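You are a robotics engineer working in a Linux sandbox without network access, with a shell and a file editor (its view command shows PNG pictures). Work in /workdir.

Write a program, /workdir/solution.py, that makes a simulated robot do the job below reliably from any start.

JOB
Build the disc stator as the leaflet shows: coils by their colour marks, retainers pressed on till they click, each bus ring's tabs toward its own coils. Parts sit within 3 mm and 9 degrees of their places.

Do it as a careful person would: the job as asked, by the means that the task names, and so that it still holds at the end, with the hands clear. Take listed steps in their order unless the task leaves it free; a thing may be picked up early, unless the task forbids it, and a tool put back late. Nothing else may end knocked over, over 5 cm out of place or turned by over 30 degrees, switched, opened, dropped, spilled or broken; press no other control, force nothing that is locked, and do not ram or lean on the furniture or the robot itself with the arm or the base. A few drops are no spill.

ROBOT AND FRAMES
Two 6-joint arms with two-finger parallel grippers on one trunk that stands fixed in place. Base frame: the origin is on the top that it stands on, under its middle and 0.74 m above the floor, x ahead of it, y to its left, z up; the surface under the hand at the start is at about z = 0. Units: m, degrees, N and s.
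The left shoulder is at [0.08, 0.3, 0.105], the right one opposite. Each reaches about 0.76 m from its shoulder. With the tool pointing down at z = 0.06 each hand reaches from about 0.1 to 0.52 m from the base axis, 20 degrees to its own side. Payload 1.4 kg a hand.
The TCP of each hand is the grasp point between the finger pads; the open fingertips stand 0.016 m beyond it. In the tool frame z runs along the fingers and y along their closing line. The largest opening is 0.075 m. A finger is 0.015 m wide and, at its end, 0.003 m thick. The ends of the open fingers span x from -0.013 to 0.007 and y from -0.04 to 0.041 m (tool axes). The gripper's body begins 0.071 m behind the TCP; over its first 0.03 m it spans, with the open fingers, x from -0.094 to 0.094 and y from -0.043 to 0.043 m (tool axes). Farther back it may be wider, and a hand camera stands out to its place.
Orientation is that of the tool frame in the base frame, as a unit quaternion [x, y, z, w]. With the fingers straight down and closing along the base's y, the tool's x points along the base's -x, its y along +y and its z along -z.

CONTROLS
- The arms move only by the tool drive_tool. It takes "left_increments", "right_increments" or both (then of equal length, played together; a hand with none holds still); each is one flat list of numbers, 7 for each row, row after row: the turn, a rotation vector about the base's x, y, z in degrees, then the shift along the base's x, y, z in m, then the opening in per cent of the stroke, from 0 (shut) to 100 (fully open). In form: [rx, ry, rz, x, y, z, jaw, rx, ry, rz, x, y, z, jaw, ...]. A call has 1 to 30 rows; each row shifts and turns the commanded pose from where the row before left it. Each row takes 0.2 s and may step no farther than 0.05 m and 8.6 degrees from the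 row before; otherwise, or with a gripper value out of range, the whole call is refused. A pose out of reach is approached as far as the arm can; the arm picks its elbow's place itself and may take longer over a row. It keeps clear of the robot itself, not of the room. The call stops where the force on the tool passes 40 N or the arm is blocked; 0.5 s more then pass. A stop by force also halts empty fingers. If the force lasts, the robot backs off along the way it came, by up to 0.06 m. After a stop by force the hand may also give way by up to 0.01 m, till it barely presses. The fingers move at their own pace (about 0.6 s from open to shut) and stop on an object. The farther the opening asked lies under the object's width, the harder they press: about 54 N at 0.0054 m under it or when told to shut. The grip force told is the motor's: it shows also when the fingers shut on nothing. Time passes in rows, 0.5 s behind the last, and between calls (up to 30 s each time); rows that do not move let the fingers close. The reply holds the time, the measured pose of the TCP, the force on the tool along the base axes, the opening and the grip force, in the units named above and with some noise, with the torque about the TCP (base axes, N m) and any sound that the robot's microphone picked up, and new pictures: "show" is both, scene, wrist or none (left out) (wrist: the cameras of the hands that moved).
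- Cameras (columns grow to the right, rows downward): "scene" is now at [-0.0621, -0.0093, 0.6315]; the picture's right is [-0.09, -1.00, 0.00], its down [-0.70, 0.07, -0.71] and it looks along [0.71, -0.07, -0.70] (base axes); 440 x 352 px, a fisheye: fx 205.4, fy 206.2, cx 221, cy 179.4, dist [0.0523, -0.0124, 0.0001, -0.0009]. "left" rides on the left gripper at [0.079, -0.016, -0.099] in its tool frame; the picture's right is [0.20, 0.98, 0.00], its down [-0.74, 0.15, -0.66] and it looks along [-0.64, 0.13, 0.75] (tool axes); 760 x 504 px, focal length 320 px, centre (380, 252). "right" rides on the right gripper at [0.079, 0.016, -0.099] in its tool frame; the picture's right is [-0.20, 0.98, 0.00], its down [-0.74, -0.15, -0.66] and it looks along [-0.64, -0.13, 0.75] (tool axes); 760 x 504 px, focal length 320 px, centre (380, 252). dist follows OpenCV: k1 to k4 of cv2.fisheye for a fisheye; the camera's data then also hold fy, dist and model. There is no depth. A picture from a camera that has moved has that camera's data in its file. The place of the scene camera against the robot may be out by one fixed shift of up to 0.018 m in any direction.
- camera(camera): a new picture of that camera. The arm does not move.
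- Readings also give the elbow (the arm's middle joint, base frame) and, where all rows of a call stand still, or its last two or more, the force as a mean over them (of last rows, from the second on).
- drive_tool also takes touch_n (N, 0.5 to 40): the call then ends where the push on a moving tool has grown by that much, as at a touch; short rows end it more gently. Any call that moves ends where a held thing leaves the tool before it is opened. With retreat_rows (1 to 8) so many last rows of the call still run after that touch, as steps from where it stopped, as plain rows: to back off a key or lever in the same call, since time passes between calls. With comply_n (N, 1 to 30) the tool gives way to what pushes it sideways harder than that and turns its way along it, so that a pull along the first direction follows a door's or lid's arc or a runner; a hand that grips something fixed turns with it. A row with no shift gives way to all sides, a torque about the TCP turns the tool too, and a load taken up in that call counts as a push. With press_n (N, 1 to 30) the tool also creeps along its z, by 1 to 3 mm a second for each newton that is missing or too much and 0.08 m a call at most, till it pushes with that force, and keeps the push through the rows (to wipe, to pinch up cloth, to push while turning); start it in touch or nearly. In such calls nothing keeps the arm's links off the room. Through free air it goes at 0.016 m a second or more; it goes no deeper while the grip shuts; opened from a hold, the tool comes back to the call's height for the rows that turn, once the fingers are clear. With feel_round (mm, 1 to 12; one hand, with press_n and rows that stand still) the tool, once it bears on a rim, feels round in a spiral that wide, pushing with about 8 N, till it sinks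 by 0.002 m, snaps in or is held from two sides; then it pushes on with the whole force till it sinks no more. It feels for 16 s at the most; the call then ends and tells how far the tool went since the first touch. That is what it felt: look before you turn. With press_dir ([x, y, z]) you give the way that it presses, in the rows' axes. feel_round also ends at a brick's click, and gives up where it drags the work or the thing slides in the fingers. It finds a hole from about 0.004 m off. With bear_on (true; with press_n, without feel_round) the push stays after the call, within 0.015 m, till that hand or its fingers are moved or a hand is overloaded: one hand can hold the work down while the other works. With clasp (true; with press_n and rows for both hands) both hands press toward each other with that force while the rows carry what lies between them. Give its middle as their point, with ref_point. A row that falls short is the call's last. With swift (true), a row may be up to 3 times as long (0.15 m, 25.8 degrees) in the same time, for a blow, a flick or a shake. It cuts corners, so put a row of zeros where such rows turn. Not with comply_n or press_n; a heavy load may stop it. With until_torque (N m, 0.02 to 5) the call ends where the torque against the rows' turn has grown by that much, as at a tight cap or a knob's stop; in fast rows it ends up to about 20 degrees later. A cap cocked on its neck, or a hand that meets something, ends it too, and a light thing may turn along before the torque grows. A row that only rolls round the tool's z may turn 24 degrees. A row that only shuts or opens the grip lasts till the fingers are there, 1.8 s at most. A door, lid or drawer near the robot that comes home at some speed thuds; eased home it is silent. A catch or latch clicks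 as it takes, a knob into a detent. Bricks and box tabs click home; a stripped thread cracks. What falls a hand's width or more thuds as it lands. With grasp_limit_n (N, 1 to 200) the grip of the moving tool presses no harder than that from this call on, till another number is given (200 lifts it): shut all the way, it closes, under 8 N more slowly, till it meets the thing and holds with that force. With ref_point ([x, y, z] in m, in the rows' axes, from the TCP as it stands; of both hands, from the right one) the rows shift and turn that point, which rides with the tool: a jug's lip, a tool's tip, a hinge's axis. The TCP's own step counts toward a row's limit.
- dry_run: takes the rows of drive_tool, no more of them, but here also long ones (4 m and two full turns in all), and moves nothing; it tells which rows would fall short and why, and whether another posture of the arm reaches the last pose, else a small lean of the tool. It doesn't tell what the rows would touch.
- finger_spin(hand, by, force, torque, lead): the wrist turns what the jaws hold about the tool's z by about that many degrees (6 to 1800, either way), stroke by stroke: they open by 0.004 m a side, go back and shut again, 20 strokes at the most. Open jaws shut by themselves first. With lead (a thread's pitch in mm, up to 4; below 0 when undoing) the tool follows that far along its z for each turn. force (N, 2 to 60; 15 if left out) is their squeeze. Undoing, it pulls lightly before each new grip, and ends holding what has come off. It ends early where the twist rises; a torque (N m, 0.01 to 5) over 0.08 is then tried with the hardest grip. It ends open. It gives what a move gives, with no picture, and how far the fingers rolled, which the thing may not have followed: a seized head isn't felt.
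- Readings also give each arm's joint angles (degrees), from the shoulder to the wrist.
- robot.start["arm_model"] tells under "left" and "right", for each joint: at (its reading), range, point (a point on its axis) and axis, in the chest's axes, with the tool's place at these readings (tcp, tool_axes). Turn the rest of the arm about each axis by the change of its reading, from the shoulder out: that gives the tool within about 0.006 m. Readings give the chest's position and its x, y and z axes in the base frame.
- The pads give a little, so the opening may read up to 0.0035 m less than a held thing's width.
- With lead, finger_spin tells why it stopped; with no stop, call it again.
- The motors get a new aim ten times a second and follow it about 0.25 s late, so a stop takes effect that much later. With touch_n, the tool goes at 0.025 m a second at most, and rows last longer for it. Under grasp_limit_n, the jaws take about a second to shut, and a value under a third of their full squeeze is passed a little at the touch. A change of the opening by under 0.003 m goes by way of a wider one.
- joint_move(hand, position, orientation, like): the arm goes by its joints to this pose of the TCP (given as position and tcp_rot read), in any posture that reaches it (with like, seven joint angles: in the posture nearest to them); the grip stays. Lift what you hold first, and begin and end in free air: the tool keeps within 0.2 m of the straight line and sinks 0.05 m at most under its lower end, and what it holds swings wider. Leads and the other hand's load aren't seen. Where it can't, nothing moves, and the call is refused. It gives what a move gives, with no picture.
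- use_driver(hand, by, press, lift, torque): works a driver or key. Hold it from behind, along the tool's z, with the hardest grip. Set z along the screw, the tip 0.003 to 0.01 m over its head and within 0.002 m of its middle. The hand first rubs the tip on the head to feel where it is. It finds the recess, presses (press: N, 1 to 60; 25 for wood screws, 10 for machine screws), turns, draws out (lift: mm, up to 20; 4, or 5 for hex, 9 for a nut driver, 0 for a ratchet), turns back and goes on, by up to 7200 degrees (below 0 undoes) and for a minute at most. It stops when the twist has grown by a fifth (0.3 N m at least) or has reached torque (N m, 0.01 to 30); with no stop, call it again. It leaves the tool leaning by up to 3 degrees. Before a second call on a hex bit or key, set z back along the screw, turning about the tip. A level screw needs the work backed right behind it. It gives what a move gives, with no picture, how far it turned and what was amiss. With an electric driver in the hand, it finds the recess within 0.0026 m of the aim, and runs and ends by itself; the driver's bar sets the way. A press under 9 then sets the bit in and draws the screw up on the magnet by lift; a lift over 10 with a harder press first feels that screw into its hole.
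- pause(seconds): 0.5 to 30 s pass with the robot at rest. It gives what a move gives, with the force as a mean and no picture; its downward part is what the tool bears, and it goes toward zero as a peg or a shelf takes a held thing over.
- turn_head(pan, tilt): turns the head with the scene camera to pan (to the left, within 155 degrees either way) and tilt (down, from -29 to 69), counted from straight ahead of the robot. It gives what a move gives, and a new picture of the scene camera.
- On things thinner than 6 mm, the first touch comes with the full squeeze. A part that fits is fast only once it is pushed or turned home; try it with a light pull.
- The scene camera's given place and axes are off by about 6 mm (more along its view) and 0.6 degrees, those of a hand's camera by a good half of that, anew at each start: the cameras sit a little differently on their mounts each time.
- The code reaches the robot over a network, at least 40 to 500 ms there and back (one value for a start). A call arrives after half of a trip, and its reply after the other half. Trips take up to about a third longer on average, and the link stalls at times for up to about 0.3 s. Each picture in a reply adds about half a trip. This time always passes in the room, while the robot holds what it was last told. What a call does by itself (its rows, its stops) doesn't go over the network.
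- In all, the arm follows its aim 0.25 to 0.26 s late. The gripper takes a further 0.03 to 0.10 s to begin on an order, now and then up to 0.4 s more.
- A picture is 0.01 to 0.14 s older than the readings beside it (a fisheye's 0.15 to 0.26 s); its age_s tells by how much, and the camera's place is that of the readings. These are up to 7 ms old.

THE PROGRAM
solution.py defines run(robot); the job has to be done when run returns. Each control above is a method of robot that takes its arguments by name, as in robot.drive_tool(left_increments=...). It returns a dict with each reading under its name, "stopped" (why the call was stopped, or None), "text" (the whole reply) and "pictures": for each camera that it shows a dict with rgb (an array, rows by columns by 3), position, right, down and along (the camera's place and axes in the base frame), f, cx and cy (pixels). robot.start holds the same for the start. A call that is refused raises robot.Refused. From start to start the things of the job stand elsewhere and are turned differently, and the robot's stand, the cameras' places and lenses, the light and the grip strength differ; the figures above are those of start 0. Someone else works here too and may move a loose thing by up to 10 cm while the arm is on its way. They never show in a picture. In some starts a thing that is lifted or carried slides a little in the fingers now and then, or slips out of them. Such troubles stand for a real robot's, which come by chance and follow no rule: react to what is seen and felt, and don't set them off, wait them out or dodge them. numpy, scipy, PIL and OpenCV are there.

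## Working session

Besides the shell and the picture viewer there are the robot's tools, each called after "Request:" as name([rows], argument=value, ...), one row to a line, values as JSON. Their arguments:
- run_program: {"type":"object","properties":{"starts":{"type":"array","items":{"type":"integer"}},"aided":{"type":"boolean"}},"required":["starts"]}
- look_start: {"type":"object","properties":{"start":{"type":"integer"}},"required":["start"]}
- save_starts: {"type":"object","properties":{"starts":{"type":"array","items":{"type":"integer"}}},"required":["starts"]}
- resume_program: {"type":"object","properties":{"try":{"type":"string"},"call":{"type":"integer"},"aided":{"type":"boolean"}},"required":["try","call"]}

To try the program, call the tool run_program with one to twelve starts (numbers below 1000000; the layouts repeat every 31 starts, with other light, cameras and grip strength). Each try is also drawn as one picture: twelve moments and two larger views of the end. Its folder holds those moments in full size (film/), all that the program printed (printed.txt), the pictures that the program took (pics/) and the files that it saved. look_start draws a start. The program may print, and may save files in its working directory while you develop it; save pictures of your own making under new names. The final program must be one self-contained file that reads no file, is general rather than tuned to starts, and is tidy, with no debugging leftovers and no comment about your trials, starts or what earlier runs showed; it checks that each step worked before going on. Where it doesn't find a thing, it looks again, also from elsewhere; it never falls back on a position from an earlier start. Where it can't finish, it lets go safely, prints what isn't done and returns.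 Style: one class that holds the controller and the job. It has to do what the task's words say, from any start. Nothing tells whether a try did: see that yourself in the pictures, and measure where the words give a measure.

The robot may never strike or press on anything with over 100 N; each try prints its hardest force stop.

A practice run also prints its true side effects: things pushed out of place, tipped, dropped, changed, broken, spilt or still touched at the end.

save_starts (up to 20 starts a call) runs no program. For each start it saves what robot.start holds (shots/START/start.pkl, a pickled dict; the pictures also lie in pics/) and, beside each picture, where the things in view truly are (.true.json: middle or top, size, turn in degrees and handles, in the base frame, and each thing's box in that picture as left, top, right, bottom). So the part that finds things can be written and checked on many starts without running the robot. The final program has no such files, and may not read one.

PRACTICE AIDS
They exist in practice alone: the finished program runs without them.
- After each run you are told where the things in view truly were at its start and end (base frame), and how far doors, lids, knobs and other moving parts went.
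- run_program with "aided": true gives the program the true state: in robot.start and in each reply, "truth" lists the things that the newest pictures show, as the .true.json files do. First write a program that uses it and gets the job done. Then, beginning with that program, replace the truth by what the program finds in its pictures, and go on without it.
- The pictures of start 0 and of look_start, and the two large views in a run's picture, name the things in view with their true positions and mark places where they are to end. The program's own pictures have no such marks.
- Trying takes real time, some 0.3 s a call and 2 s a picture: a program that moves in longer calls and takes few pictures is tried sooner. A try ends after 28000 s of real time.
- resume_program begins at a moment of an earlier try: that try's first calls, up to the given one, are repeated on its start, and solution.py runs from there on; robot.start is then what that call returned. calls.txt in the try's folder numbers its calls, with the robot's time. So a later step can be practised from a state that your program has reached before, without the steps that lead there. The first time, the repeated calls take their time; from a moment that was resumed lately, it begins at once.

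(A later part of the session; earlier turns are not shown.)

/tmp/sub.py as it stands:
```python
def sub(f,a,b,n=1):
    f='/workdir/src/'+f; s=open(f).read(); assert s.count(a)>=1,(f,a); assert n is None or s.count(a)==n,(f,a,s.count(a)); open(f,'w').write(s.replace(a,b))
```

```bash
cd /workdir; cat runs/023_start21/printed.txt | head -60; grep -n -B14 -A25 "no longer as it lay" runs/023_start21/dbg.txt | cut -c1-220 | head -150
```

```text
#88 Planning afresh for a red coil: it slipped out of the fingers.
#218 Planning afresh for a yellow coil: it slipped out of the fingers.
#224 Planning afresh for a yellow coil: it is no longer as it lay.
#274 Planning afresh for a blue coil: it slipped out of the fingers.
#280 Planning afresh for a blue coil: it is no longer as it lay.
#553 The stator is built.
#553 cpu 99 real 1116
140-     #203 yoke [312.3  80.7   1.   89.8   0.2] 0.71 263/0.96 234 ERR [-0.29 -0.24  0.27 -0.84  0.   -0.13]  cpu 0.0
141-  #206 CHECK -0.57 0.99 88 [-0.5   0.05 -0.57 -0.49  0.34  0.41] 
142-Fitted a yellow coil.
143-#206 t=345.0 choose left yellow coil [466.5 466.8  11.3 150.7   0.7] pitch 0 w 0.033 cost 2.7 cpu 0.0
144-  #210 refind [473.5 468.8  14.2 150.9   0.8] tool [ 468.1  466.1   69.3 -119.5  179.7] cpu 0.1
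145-  #213 refind [473.2 468.3  14.  150.7   0.7] tool [ 471.9  467.    29.4 -119.   179. ] cpu 0.1
146-  #216 held [-0.24 -0.47  0.48 -0.12 -0.01 -0.02] 0.99 75 w 0.0322 
147-#216 insert left seat [ -25.6  -44.3   23.7 -120.     0. ] held [ -0.    1.6  14.9  90.5 178.8]
148-  #217 {} F [-2.8, -0.3, -0.7] z 0.1099 w 0.0003 stopped in row 12 (left hand): the held thing left the tool; the commanded pose is now the measured one
149-Planning afresh for a yellow coil: it slipped out of the fingers.
150-#218 look [ 417.4  354.2  110.9 -157.6  178.7] 0 yellow coil
151-  #221 notice cpu 6.1 +yellow coil[353.3 407.8  16.4  58.1  88. ]
152-#221 t=368.3 choose left yellow coil [353.3 407.8  16.4  58.1  88. ] pitch 32 w 0.033 cost 27.8 cpu 0.1
153-    #224 notice cpu 5.0
154:Planning afresh for a yellow coil: it is no longer as it lay.
155-#224 t=378.0 choose left yellow coil [353.5 418.4  16.2 131.4  89.7] pitch 24 w 0.058 cost 37.9 cpu 0.1
156-  #227 refind [354.2 417.7  17.  133.2  89.8] tool [349.7 422.1  60.4 147.4 155.2] cpu 0.7
157-  #230 refind [354.3 417.1  16.3 117.   89.6] tool [348.2 421.2  22.2 147.6 156.5] cpu 0.8
158-  #233 held [-0.27  0.04 -0.32  0.51  0.28 -0.24] 0.78 83 w 0.0561 
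159-#233 set down
160-  spot [230.  520.   18.  -38.2  28. ] -> [230.  520.   11.6 -38.2   0. ] pitch -38 cost 1.0 cpu 0.1
161-  #235 held [ 0.18 -0.04  0.04 -0.22  0.04 -0.02] 0.88 94 w 0.0561 
162-    #235 notice cpu 2.6 +unknown thing[139.  714.7  16.    0.    0. ] +unknown thing[171.3 755.   16.    0.    0. ]
163-  #237 {'touch_n': 4} F [-0.7, 0.0, -0.9] z 0.0283 w 0.0561 stopped in row 11 (left hand): TOUCH
164-#241 t=416.5 choose left yellow coil [229.6 521.5  15.  -37.8   0.1] pitch -0 w 0.033 cost 1.0 cpu 0.0
165-    #244 notice cpu 0.1 -unknown thing[139.  714.7  16.    0.    0. ]
166-  #244 refind [229.5 523.   14.3 -37.9   0.9] tool [ 228.8  519.7   68.7 -127.2  179.9] cpu 0.2
167-  #247 refind [229.8 522.4  13.9 -37.9   1. ] tool [ 229.7  522.    30.7 -128.1  179.3] cpu 0.1
168-  #250 held [-0.05 -0.42  0.04 -0.49  0.4  -0.04] 0.90 69 w 0.0321 
169-#250 insert left seat [ -25.6  -44.3   23.7 -120.     0. ] held [ -0.1  -0.4  16.5 -90.2 179.6]
170-  #252 held [ 0.01 -0.12  0.12 -0.2  -0.02 -0.14] 0.90 70 w 0.0321 
171-     #252 yoke [311.9  79.6   0.1  89.7   0.2] 0.88 408/0.99 183 ERR [-2.94 -0.5  36.94 -0.    0.62 -0.75]  cpu 0.0
172-  #254 held [ 0.02  0.    0.1   0.01 -0.08 -0.03] 0.87 68 w 0.0321 
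173-     #254 yoke [312.   79.9   0.1  89.7   0.2] 0.88 388/0.99 183 ERR [ 0.93 -0.54 25.39 -0.01  0.07 -0.06]  cpu 0.0
174-  #256 held [ 0.02 -0.07  0.11  0.07 -0.01 -0.04] 0.90 70 w 0.0321 
175-     #256 yoke [311.7  79.6   0.4  89.7   0.2] 0.87 384/0.99 183 ERR [ 0.74 -0.53 24.36  0.05  0.08 -0.05]  cpu 0.0
176-  #258 held [-0.02 -0.04  0.1  -0.   -0.04 -0.  ] 0.90 70 w 0.0321 
177-     #258 yoke [311.9  79.6   0.6  89.7   0.3] 0.87 386/1.00 188 ERR [-0.35  0.32 23.67  0.03  0.05  0.07]  cpu 0.1
178-  #259 {'touch_n': 6} F [-1.5, 0.9, -1.0] z 0.0398 w 0.0321 stopped in row 12 (left hand): TOUCH
179-  #260 held [ 0.07 -0.01  0.06  0.48  0.02 -0.11] 0.78 61 w 0.0321 
--
182-Fitted a yellow coil.
183-#263 t=449.9 choose left blue coil [304.8 414.2  11.7  83.4   1.1] pitch -1 w 0.033 cost 1.0 cpu 0.0
184-  #266 refind [306.6 416.3  12.8  83.7   1.6] tool [302.  414.1  69.8 173.9 179.9] cpu 0.1
185-  #269 refind [305.8 416.9  13.1  83.7   0.8] tool [306.1 416.7  29.9 173.6 178.4] cpu 0.1
186-  #272 held [-0.11 -0.13 -0.02  0.22 -0.3  -0.18] 0.95 74 w 0.0323 
187-#272 insert left seat [ 25.6 -44.3  23.7 -60.    0. ] held [  0.    0.1  16.   89.9 179.1]
188-  #273 {} F [0.4, -0.9, -0.5] z 0.1165 w 0.0 heard: thud | stopped in row 11 (left hand): the held thing left the tool; the commanded pose is now the measured one
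189-Planning afresh for a blue coil: it slipped out of the fingers.
190-#274 look [376.7 189.1 117.4 132.9 179.2] 0 blue coil
191-#277 CHECK inf 0.00 0 [0. 0. 0. 0. 0. 0.] 
192-#277 CHECK inf 0.00 0 [0. 0. 0. 0. 0. 0.] 
193-  #277 notice cpu 5.6 +blue coil[359.1 342.5  13.8  67.7   2.1]
194-#277 t=469.5 choose left blue coil [359.1 342.5  13.8  67.7   2.1] pitch -0 w 0.033 cost 1.0 cpu 0.0
195-    #280 notice cpu 0.8 -blue coil[359.1 342.5  13.8  67.7   2.1] +blue coil[388.8 397.1  12.8  67.2   0.6]
196:Planning afresh for a blue coil: it is no longer as it lay.
197-#280 t=477.8 choose left blue coil [388.8 397.1  12.8  67.2   0.6] pitch -1 w 0.033 cost 1.0 cpu 0.0
198-  #283 refind [389.4 397.8  12.7  67.2   1.3] tool [389.3 397.2  69.3 157.2 179.9] cpu 0.5
199-  #286 refind [388.1 397.6  12.9  67.    0.8] tool [389.  397.9  28.6 156.8 178.5] cpu 0.1
200-  #288 refind [387.7 398.3  13.   67.2   0.7] tool [386.2 398.4  27.5 157.2 178.8] cpu 0.1
201-  #291 held [-0.09 -0.07  0.2  -0.07 -0.21 -0.01] 0.97 74 w 0.0324 
202-#291 insert left seat [ 25.6 -44.3  23.7 -60.    0. ] held [  0.    1.7  14.2  90.  179.6]
203-  #293 held [-0.02  0.09  0.11  0.12  0.15 -0.04] 0.96 73 w 0.0324 
204-     #293 yoke [311.8  80.5   0.2  89.6   0.1] 0.85 391/1.00 146 ERR [-2.78  0.85 36.94 -0.23  0.07  0.06]  cpu 0.0
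205-  #295 held [ 0.    0.11  0.1   0.04  0.12 -0.15] 0.87 66 w 0.0324 
206-     #295 yoke [311.8  81.3   0.2  89.7   0.1] 0.85 383/1.00 139 ERR [-0.08 -0.32 24.3   0.1   0.32  0.2 ]  cpu 0.0
207-  #296 {'touch_n': 6} F [-1.4, 0.5, -0.3] z 0.0368 w 0.0324 stopped in row 12 (left hand): TOUCH
208-  #297 held [ 0.1  -0.37  0.35  1.27 -0.56  1.26] 0.74 56 w 0.0324 
209-     #297 yoke [311.5  81.4   0.5  89.7   0.1] 0.78 335/0.99 147 ERR [-0.12 -0.11  0.17  1.77 -0.08  1.47]  cpu 0.0
210-  #300 CHECK 0.01 0.79 69 [-0.16 -0.28  0.01  1.12  0.03  0.59] 
211-Fitted a blue coil.
212-#300 t=505.3 choose left blue coil [404.9 240.2  12.   -3.6   1. ] pitch 1 w 0.033 cost 1.0 cpu 0.0
213-  #303 refind [408.4 236.7  11.8  -3.8   0.6] tool [405.4 241.3  69.4 -93.9 179.8] cpu 0.1
214-  #306 refind [407.8 234.8  12.5  -3.9   0.5] tool [408.7 234.8  28.7 -93.9 179.4] cpu 0.1
215-  #309 held [ 0.03  0.15 -0.16 -0.27  0.01 -0.  ] 0.96 75 w 0.0324 
216-#309 insert left seat [-25.6  44.3  23.7 120.    0. ] held [  0.1   0.2  15.  -89.8 179.3]
217-  #311 held [ 0.02  0.03 -0.04 -0.32 -0.12  0.03] 0.87 68 w 0.0324 
218-     #311 yoke [311.5  79.3   0.7  89.5   0.1] 0.89 439/0.99 138 ERR [ 0.66  0.84 35.   -0.18  0.13  0.66]  cpu 0.0
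219-  #313 held [-0.03 -0.06  0.06 -0.07 -0.05 -0.06] 0.86 67 w 0.0324 
220-     #313 yoke [312.   79.8   0.9  89.7   0.2] 0.88 434/0.99 137 ERR [ 0.97 -0.76 24.71 -0.5  -0.19 -0.33]  cpu 0.0
221-  #315 held [-0.03 -0.03  0.11 -0.13 -0.04 -0.11] 0.91 71 w 0.0324 
```

Request:
run_program(starts=[49,51,54,55,57,58,59,61])

```text
start 49: the program ran to its end; ended at 718 s after 541 calls; force stops 0; side effects: none; picture: runs/024_start49/film.png
truly, at the start (base frame, m): red coil middle [0.287, 0.238, 0.016], turned -156.0 degrees; yellow coil middle [0.315, 0.327, 0.016], turned -66.0 degrees; blue coil middle [0.444, 0.187, 0.016], turned 30.0 degrees; red coil middle [0.474, 0.345, 0.016], turned 136.0 degrees; yellow coil middle [0.301, 0.475, 0.016], turned 31.0 degrees; red bus ring middle [0.41, -0.247, 0.004], turned 21.0 degrees; yellow bus ring middle [0.375, -0.39, 0.004], turned -9.0 degrees; blue bus ring middle [0.251, -0.246, 0.004], turned 37.0 degrees; coil retainer middle [0.171, -0.046, 0.006], turned 30.0 degrees; coil retainer middle [0.157, -0.117, 0.006], turned 156.0 degrees; coil retainer middle [0.356, -0.073, 0.006], turned 126.0 degrees; coil retainer middle [0.287, -0.072, 0.006], turned -171.0 degrees; coil retainer middle [0.451, -0.044, 0.006], turned 45.0 degrees; coil retainer middle [0.411, -0.129, 0.006], turned -39.0 degrees; stator yoke middle [0.27, 0.08, 0.034], turned -90.0 degrees; leaflet middle [0.6, 0.083, 0.133], turned -92.0 degrees
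truly, at the end (base frame, m): red coil middle [0.271, 0.029, 0.026], turned -90.0 degrees; yellow coil middle [0.227, 0.106, 0.026], turned 150.0 degrees; blue coil middle [0.315, 0.105, 0.026], turned 30.0 degrees; blue coil middle [0.225, 0.055, 0.026], turned -150.0 degrees; red coil middle [0.27, 0.131, 0.026], turned 90.0 degrees; yellow coil middle [0.314, 0.054, 0.026], turned -30.0 degrees; red bus ring middle [0.27, 0.08, 0.041], turned 90.0 degrees; blue bus ring middle [0.27, 0.08, 0.057], turned 30.0 degrees; coil retainer middle [0.226, 0.055, 0.04], turned -17.0 degrees; coil retainer middle [0.226, 0.106, 0.04], turned 38.0 degrees; coil retainer middle [0.314, 0.055, 0.04], turned 155.0 degrees; coil retainer middle [0.27, 0.029, 0.04], turned 176.0 degrees; coil retainer middle [0.314, 0.106, 0.04], turned -29.0 degrees; coil retainer middle [0.27, 0.131, 0.04], turned 90.0 degrees; stator yoke middle [0.27, 0.08, 0.034], turned -90.0 degrees
#332 Planning afresh for a retainer: there is no room for the fingers.
#541 The stator is built.
#541 cpu 51 real 977

start 51: the program ran to its end; ended at 767 s after 467 calls; force stops 0; side effects: none; picture: runs/024_start51/film.png
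truly, at the start (base frame, m): red coil middle [0.294, 0.319, 0.016], turned -110.0 degrees; blue coil middle [0.287, 0.585, 0.016], turned 83.0 degrees; blue coil middle [0.471, 0.311, 0.016], turned 166.0 degrees; red coil middle [0.391, 0.38, 0.016], turned -24.0 degrees; yellow coil middle [0.437, 0.461, 0.016], turned 87.0 degrees; red bus ring middle [0.495, -0.166, 0.004], turned -72.0 degrees; yellow bus ring middle [0.323, -0.307, 0.004], turned 167.0 degrees; blue bus ring middle [0.194, -0.22, 0.004], turned 6.0 degrees; coil retainer middle [0.163, -0.028, 0.006], turned -109.0 degrees; coil retainer middle [0.17, 0.057, 0.006], turned -112.0 degrees; coil retainer middle [0.319, 0.005, 0.006], turned -170.0 degrees; coil retainer middle [0.256, -0.029, 0.006], turned -157.0 degrees; coil retainer middle [0.38, -0.039, 0.006], turned 173.0 degrees; coil retainer middle [0.341, -0.131, 0.006], turned -88.0 degrees; stator yoke middle [0.32, 0.18, 0.034], turned -90.0 degrees; leaflet middle [0.64, 0.259, 0.133], turned -84.0 degrees
truly, at the end (base frame, m): red coil middle [0.32, 0.129, 0.026], turned -90.0 degrees; yellow coil middle [0.276, 0.206, 0.026], turned 150.0 degrees; blue coil middle [0.364, 0.205, 0.026], turned 30.0 degrees; blue coil middle [0.276, 0.154, 0.026], turned -150.0 degrees; red coil middle [0.32, 0.231, 0.026], turned 90.0 degrees; yellow coil middle [0.365, 0.154, 0.026], turned -30.0 degrees; red bus ring middle [0.32, 0.18, 0.041], turned -90.0 degrees; yellow bus ring middle [0.32, 0.18, 0.049], turned -30.0 degrees; blue bus ring middle [0.32, 0.18, 0.057], turned -150.0 degrees; coil retainer middle [0.276, 0.206, 0.04], turned -53.0 degrees; coil retainer middle [0.32, 0.231, 0.04], turned 52.0 degrees; coil retainer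 middle [0.32, 0.129, 0.04], turned -173.0 degrees; coil retainer middle [0.276, 0.155, 0.04], turned -36.0 degrees; coil retainer middle [0.364, 0.155, 0.04], turned -71.0 degrees; coil retainer middle [0.364, 0.206, 0.04], turned 1.0 degrees; stator yoke middle [0.32, 0.18, 0.034], turned -90.0 degrees
#467 The stator is built.
#467 cpu 55 real 940

start 54: the program ran to its end; ended at 752 s after 493 calls; force stops 0; side effects: none; picture: runs/024_start54/film.png
truly, at the start (base frame, m): red coil middle [0.258, 0.32, 0.016], turned 166.0 degrees; yellow coil middle [0.295, 0.453, 0.016], turned 130.0 degrees; blue coil middle [0.298, 0.615, 0.016], turned 47.0 degrees; blue coil middle [0.349, 0.357, 0.016], turned -145.0 degrees; red coil middle [0.438, 0.431, 0.016], turned 38.0 degrees; yellow coil middle [0.477, 0.525, 0.016], turned -44.0 degrees; red bus ring middle [0.405, -0.131, 0.004], turned -28.0 degrees; yellow bus ring middle [0.33, -0.262, 0.004], turned 37.0 degrees; blue bus ring middle [0.132, -0.093, 0.004], turned -155.0 degrees; coil retainer middle [0.157, 0.048, 0.006], turned 75.0 degrees; coil retainer middle [0.205, -0.031, 0.006], turned -155.0 degrees; coil retainer middle [0.278, 0.007, 0.006], turned -45.0 degrees; coil retainer middle [0.26, -0.084, 0.006], turned -172.0 degrees; coil retainer middle [0.347, 0.043, 0.006], turned -4.0 degrees; coil retainer middle [0.429, -0.05, 0.006], turned 92.0 degrees; stator yoke middle [0.27, 0.18, 0.034], turned -90.0 degrees
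truly, at the end (base frame, m): red coil middle [0.27, 0.231, 0.026], turned 90.0 degrees; yellow coil middle [0.226, 0.206, 0.026], turned 150.0 degrees; blue coil middle [0.315, 0.205, 0.026], turned 31.0 degrees; blue coil middle [0.226, 0.154, 0.026], turned -150.0 degrees; red coil middle [0.271, 0.129, 0.026], turned -90.0 degrees; yellow coil middle [0.314, 0.155, 0.026], turned -30.0 degrees; red bus ring middle [0.27, 0.18, 0.041], turned 90.0 degrees; yellow bus ring middle [0.27, 0.18, 0.049], turned 150.0 degrees; blue bus ring middle [0.27, 0.18, 0.057], turned -150.0 degrees; coil retainer middle [0.27, 0.231, 0.04], turned -106.0 degrees; coil retainer middle [0.226, 0.205, 0.04], turned -99.0 degrees; coil retainer middle [0.226, 0.154, 0.04], turned -107.0 degrees; coil retainer middle [0.27, 0.129, 0.04], turned -125.0 degrees; coil retainer middle [0.314, 0.205, 0.04], turned 95.0 degrees; coil retainer middle [0.314, 0.154, 0.04], turned 162.0 degrees; stator yoke middle [0.27, 0.18, 0.034], turned -90.0 degrees
#291 Planning afresh for a retainer: it is no longer as it lay.
#330 Planning afresh for a retainer: it is no longer as it lay.
#373 Planning afresh for a retainer: it is no longer as it lay.
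#379 Planning afresh for a retainer: it is no longer as it lay.
#382 Planning afresh for a retainer: it is no longer as it lay.
#493 The stator is built.
#493 cpu 61 real 986

start 55: the program ran to its end; ended at 654 s after 477 calls; force stops 0; side effects: none; picture: runs/024_start55/film.png
truly, at the start (base frame, m): red coil middle [0.32, 0.389, 0.016], turned 15.0 degrees; blue coil middle [0.219, 0.586, 0.016], turned 53.0 degrees; blue coil middle [0.396, 0.291, 0.016], turned 22.0 degrees; red coil middle [0.324, 0.47, 0.016], turned -144.0 degrees; red bus ring middle [0.391, -0.196, 0.004], turned -74.0 degrees; yellow bus ring middle [0.35, -0.375, 0.004], turned -19.0 degrees; blue bus ring middle [0.178, -0.206, 0.004], turned -124.0 degrees; coil retainer middle [0.18, 0.014, 0.006], turned 90.0 degrees; coil retainer middle [0.223, -0.053, 0.006], turned 155.0 degrees; coil retainer middle [0.413, 0.004, 0.006], turned 120.0 degrees; coil retainer middle [0.318, -0.091, 0.006], turned 157.0 degrees; coil retainer middle [0.313, -0.014, 0.006], turned 171.0 degrees; stator yoke middle [0.32, 0.13, 0.034], turned -90.0 degrees; leaflet middle [0.633, 0.078, 0.133], turned -95.0 degrees
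truly, at the end (base frame, m): red coil middle [0.32, 0.181, 0.026], turned 90.0 degrees; yellow coil middle [0.276, 0.156, 0.026], turned 150.0 degrees; blue coil middle [0.276, 0.104, 0.026], turned -150.0 degrees; blue coil middle [0.365, 0.156, 0.026], turned 30.0 degrees; red coil middle [0.321, 0.079, 0.026], turned -90.0 degrees; yellow coil middle [0.364, 0.105, 0.026], turned -30.0 degrees; red bus ring middle [0.32, 0.13, 0.041], turned 90.0 degrees; yellow bus ring middle [0.32, 0.13, 0.049], turned 150.0 degrees; blue bus ring middle [0.32, 0.13, 0.057], turned 30.0 degrees; coil retainer middle [0.32, 0.181, 0.04], turned 88.0 degrees; coil retainer middle [0.276, 0.156, 0.04], turned -147.0 degrees; coil retainer middle [0.32, 0.079, 0.04], turned 171.0 degrees; coil retainer middle [0.364, 0.105, 0.04], turned -83.0 degrees; coil retainer middle [0.364, 0.156, 0.04], turned -173.0 degrees; coil retainer middle [0.276, 0.105, 0.04], turned 108.0 degrees; stator yoke middle [0.32, 0.13, 0.034], turned -90.0 degrees
#166 Planning afresh for a blue coil: it is no longer as it lay.
#477 The stator is built.
#477 cpu 57 real 917

start 57: the program ran to its end; ended at 741 s after 502 calls; force stops 0; side effects: none; picture: runs/024_start57/film.png
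truly, at the start (base frame, m): red coil middle [0.248, 0.28, 0.016], turned -44.0 degrees; yellow coil middle [0.365, 0.278, 0.016], turned -47.0 degrees; blue coil middle [0.364, 0.368, 0.016], turned 122.0 degrees; blue coil middle [0.469, 0.14, 0.016], turned 117.0 degrees; red coil middle [0.56, 0.385, 0.016], turned 21.0 degrees; yellow coil middle [0.538, 0.474, 0.016], turned 74.0 degrees; red bus ring middle [0.374, -0.228, 0.004], turned -166.0 degrees; yellow bus ring middle [0.368, -0.35, 0.004], turned -19.0 degrees; blue bus ring middle [0.184, -0.082, 0.004], turned -93.0 degrees; coil retainer middle [0.181, 0.023, 0.006], turned -148.0 degrees; coil retainer middle [0.26, -0.079, 0.006], turned 171.0 degrees; coil retainer middle [0.486, -0.025, 0.006], turned 7.0 degrees; coil retainer middle [0.337, -0.115, 0.006], turned -178.0 degrees; coil retainer middle [0.389, -0.075, 0.006], turned 41.0 degrees; coil retainer middle [0.463, -0.105, 0.006], turned 172.0 degrees; stator yoke middle [0.32, 0.08, 0.034], turned -90.0 degrees
truly, at the end (base frame, m): red coil middle [0.321, 0.029, 0.026], turned -90.0 degrees; yellow coil middle [0.276, 0.105, 0.026], turned 149.0 degrees; blue coil middle [0.365, 0.105, 0.026], turned 30.0 degrees; blue coil middle [0.277, 0.054, 0.026], turned -150.0 degrees; red coil middle [0.32, 0.131, 0.026], turned 90.0 degrees; yellow coil middle [0.365, 0.054, 0.026], turned -30.0 degrees; red bus ring middle [0.32, 0.08, 0.041], turned -90.0 degrees; yellow bus ring middle [0.32, 0.08, 0.049], turned -30.0 degrees; blue bus ring middle [0.32, 0.08, 0.057], turned 30.0 degrees; coil retainer middle [0.32, 0.131, 0.04], turned -155.0 degrees; coil retainer middle [0.276, 0.105, 0.04], turned 131.0 degrees; coil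 retainer middle [0.364, 0.105, 0.04], turned 46.0 degrees; coil retainer middle [0.276, 0.054, 0.04], turned 173.0 degrees; coil retainer middle [0.32, 0.029, 0.04], turned -112.0 degrees; coil retainer middle [0.364, 0.054, 0.04], turned -143.0 degrees; stator yoke middle [0.32, 0.08, 0.034], turned -90.0 degrees
#243 Planning afresh for a retainer: it is no longer as it lay.
#313 Planning afresh for a retainer: it has shifted in the fingers.
#502 The stator is built.
#502 cpu 63 real 996

start 58: the program ran to its end; ended at 636 s after 452 calls; force stops 0; side effects: none; picture: runs/024_start58/film.png
truly, at the start (base frame, m): red coil middle [0.165, 0.202, 0.016], turned -44.0 degrees; yellow coil middle [0.293, 0.291, 0.016], turned -94.0 degrees; blue coil middle [0.188, 0.501, 0.016], turned 169.0 degrees; blue coil middle [0.409, 0.217, 0.016], turned 79.0 degrees; red coil middle [0.343, 0.382, 0.016], turned -76.0 degrees; yellow coil middle [0.421, 0.372, 0.016], turned 139.0 degrees; red bus ring middle [0.333, -0.233, 0.004], turned 10.0 degrees; yellow bus ring middle [0.263, -0.383, 0.004], turned -166.0 degrees; blue bus ring middle [0.185, -0.233, 0.004], turned -86.0 degrees; coil retainer middle [0.181, 0.039, 0.006], turned -51.0 degrees; coil retainer middle [0.19, -0.097, 0.006], turned 136.0 degrees; coil retainer middle [0.345, -0.067, 0.006], turned -110.0 degrees; coil retainer middle [0.248, -0.077, 0.006], turned 10.0 degrees; coil retainer middle [0.436, -0.087, 0.006], turned 92.0 degrees; coil retainer middle [0.327, -0.135, 0.006], turned -98.0 degrees; leaflet middle [0.618, 0.19, 0.133], turned -102.0 degrees
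truly, at the end (base frame, m): red coil middle [0.321, 0.131, 0.026], turned 90.0 degrees; yellow coil middle [0.276, 0.105, 0.026], turned 150.0 degrees; blue coil middle [0.365, 0.106, 0.026], turned 30.0 degrees; blue coil middle [0.276, 0.055, 0.026], turned -150.0 degrees; red coil middle [0.321, 0.029, 0.026], turned -90.0 degrees; yellow coil middle [0.364, 0.055, 0.026], turned -30.0 degrees; red bus ring middle [0.32, 0.08, 0.041], turned 90.0 degrees; blue bus ring middle [0.32, 0.08, 0.057], turned 30.0 degrees; coil retainer middle [0.32, 0.131, 0.04], turned -52.0 degrees; coil retainer middle [0.276, 0.105, 0.04], turned -76.0 degrees; coil retainer middle [0.364, 0.105, 0.04], turned 53.0 degrees; coil retainer middle [0.276, 0.054, 0.04], turned 98.0 degrees; coil retainer middle [0.364, 0.054, 0.04], turned 122.0 degrees; coil retainer middle [0.32, 0.029, 0.04], turned 34.0 degrees; stator yoke middle [0.32, 0.08, 0.034], turned -90.0 degrees
#124 Planning afresh for a yellow coil: it is no longer as it lay.
#303 Planning afresh for a retainer: it has shifted in the fingers.
#356 Planning afresh for a retainer: there is no room for the fingers.
#452 The stator is built.
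#452 cpu 50 real 884

start 59: the program ran to its end; ended at 745 s after 474 calls; force stops 0; side effects: none; picture: runs/024_start59/film.png
truly, at the start (base frame, m): red coil middle [0.283, 0.224, 0.016], turned -136.0 degrees; yellow coil middle [0.259, 0.354, 0.016], turned 126.0 degrees; blue coil middle [0.359, 0.515, 0.016], turned -156.0 degrees; blue coil middle [0.346, 0.301, 0.016], turned 108.0 degrees; red coil middle [0.485, 0.341, 0.016], turned 107.0 degrees; yellow coil middle [0.558, 0.354, 0.016], turned -176.0 degrees; red bus ring middle [0.391, -0.244, 0.004], turned -81.0 degrees; yellow bus ring middle [0.214, -0.314, 0.004], turned 104.0 degrees; blue bus ring middle [0.184, -0.176, 0.004], turned -62.0 degrees; coil retainer middle [0.154, -0.002, 0.006], turned 26.0 degrees; coil retainer middle [0.379, -0.109, 0.006], turned -176.0 degrees; coil retainer middle [0.287, -0.08, 0.006], turned -166.0 degrees; coil retainer middle [0.396, -0.044, 0.006], turned -24.0 degrees; coil retainer middle [0.46, -0.085, 0.006], turned -60.0 degrees; coil retainer middle [0.453, -0.15, 0.006], turned -89.0 degrees; stator yoke middle [0.32, 0.08, 0.034], turned -90.0 degrees
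truly, at the end (base frame, m): red coil middle [0.321, 0.029, 0.026], turned -90.0 degrees; yellow coil middle [0.276, 0.106, 0.026], turned 150.0 degrees; blue coil middle [0.276, 0.054, 0.026], turned -150.0 degrees; blue coil middle [0.365, 0.105, 0.026], turned 30.0 degrees; red coil middle [0.321, 0.131, 0.026], turned 90.0 degrees; yellow coil middle [0.364, 0.054, 0.026], turned -30.0 degrees; red bus ring middle [0.32, 0.08, 0.041], turned 90.0 degrees; yellow bus ring middle [0.32, 0.08, 0.049], turned -30.0 degrees; blue bus ring middle [0.32, 0.08, 0.057], turned 30.0 degrees; coil retainer middle [0.32, 0.131, 0.04], turned 30.0 degrees; coil retainer middle [0.364, 0.054, 0.04], turned -134.0 degrees; coil retainer middle [0.276, 0.105, 0.04], turned -45.0 degrees; coil retainer middle [0.276, 0.054, 0.04], turned -16.0 degrees; coil retainer middle [0.32, 0.029, 0.04], turned 43.0 degrees; stator yoke middle [0.32, 0.08, 0.034], turned -90.0 degrees
#242 Planning afresh for a retainer: it is no longer as it lay.
#358 Planning afresh for a retainer: it has shifted in the fingers.
#474 The stator is built.
#474 cpu 55 real 954

start 61: the program ran to its end; ended at 710 s after 494 calls; force stops 0; side effects: none; picture: runs/024_start61/film.png
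truly, at the start (base frame, m): red coil middle [0.287, 0.258, 0.016], turned 85.0 degrees; yellow coil middle [0.234, 0.351, 0.016], turned 5.0 degrees; blue coil middle [0.493, 0.147, 0.016], turned 137.0 degrees; red coil middle [0.463, 0.284, 0.016], turned -170.0 degrees; yellow coil middle [0.5, 0.459, 0.016], turned 173.0 degrees; red bus ring middle [0.37, -0.254, 0.004], turned 79.0 degrees; yellow bus ring middle [0.229, -0.361, 0.004], turned -33.0 degrees; blue bus ring middle [0.202, -0.129, 0.004], turned 78.0 degrees; coil retainer middle [0.218, -0.049, 0.006], turned -122.0 degrees; coil retainer middle [0.294, -0.106, 0.006], turned 175.0 degrees; coil retainer middle [0.348, -0.055, 0.006], turned 46.0 degrees; coil retainer middle [0.415, -0.104, 0.006], turned 168.0 degrees; coil retainer middle [0.501, -0.007, 0.006], turned 79.0 degrees; coil retainer middle [0.447, -0.055, 0.006], turned -21.0 degrees; stator yoke middle [0.32, 0.08, 0.034], turned -90.0 degrees; leaflet middle [0.664, 0.047, 0.133], turned -90.0 degrees
truly, at the end (base frame, m): red coil middle [0.32, 0.131, 0.026], turned 90.0 degrees; yellow coil middle [0.276, 0.106, 0.026], turned 150.0 degrees; blue coil middle [0.365, 0.105, 0.026], turned 30.0 degrees; blue coil middle [0.276, 0.054, 0.026], turned -150.0 degrees; red coil middle [0.321, 0.029, 0.026], turned -90.0 degrees; yellow coil middle [0.364, 0.055, 0.026], turned -30.0 degrees; red bus ring middle [0.32, 0.08, 0.041], turned 90.0 degrees; yellow bus ring middle [0.32, 0.08, 0.049], turned -30.0 degrees; blue bus ring middle [0.32, 0.08, 0.057], turned -150.0 degrees; coil retainer middle [0.32, 0.131, 0.04], turned -116.0 degrees; coil retainer middle [0.276, 0.054, 0.04], turned 172.0 degrees; coil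 retainer middle [0.276, 0.105, 0.04], turned -50.0 degrees; coil retainer middle [0.364, 0.054, 0.04], turned -153.0 degrees; coil retainer middle [0.32, 0.029, 0.04], turned 119.0 degrees; coil retainer middle [0.364, 0.105, 0.04], turned -93.0 degrees; stator yoke middle [0.32, 0.08, 0.034], turned -90.0 degrees
#147 Planning afresh for a yellow coil: it slipped out of the fingers.
#494 The stator is built.
#494 cpu 66 real 976
```

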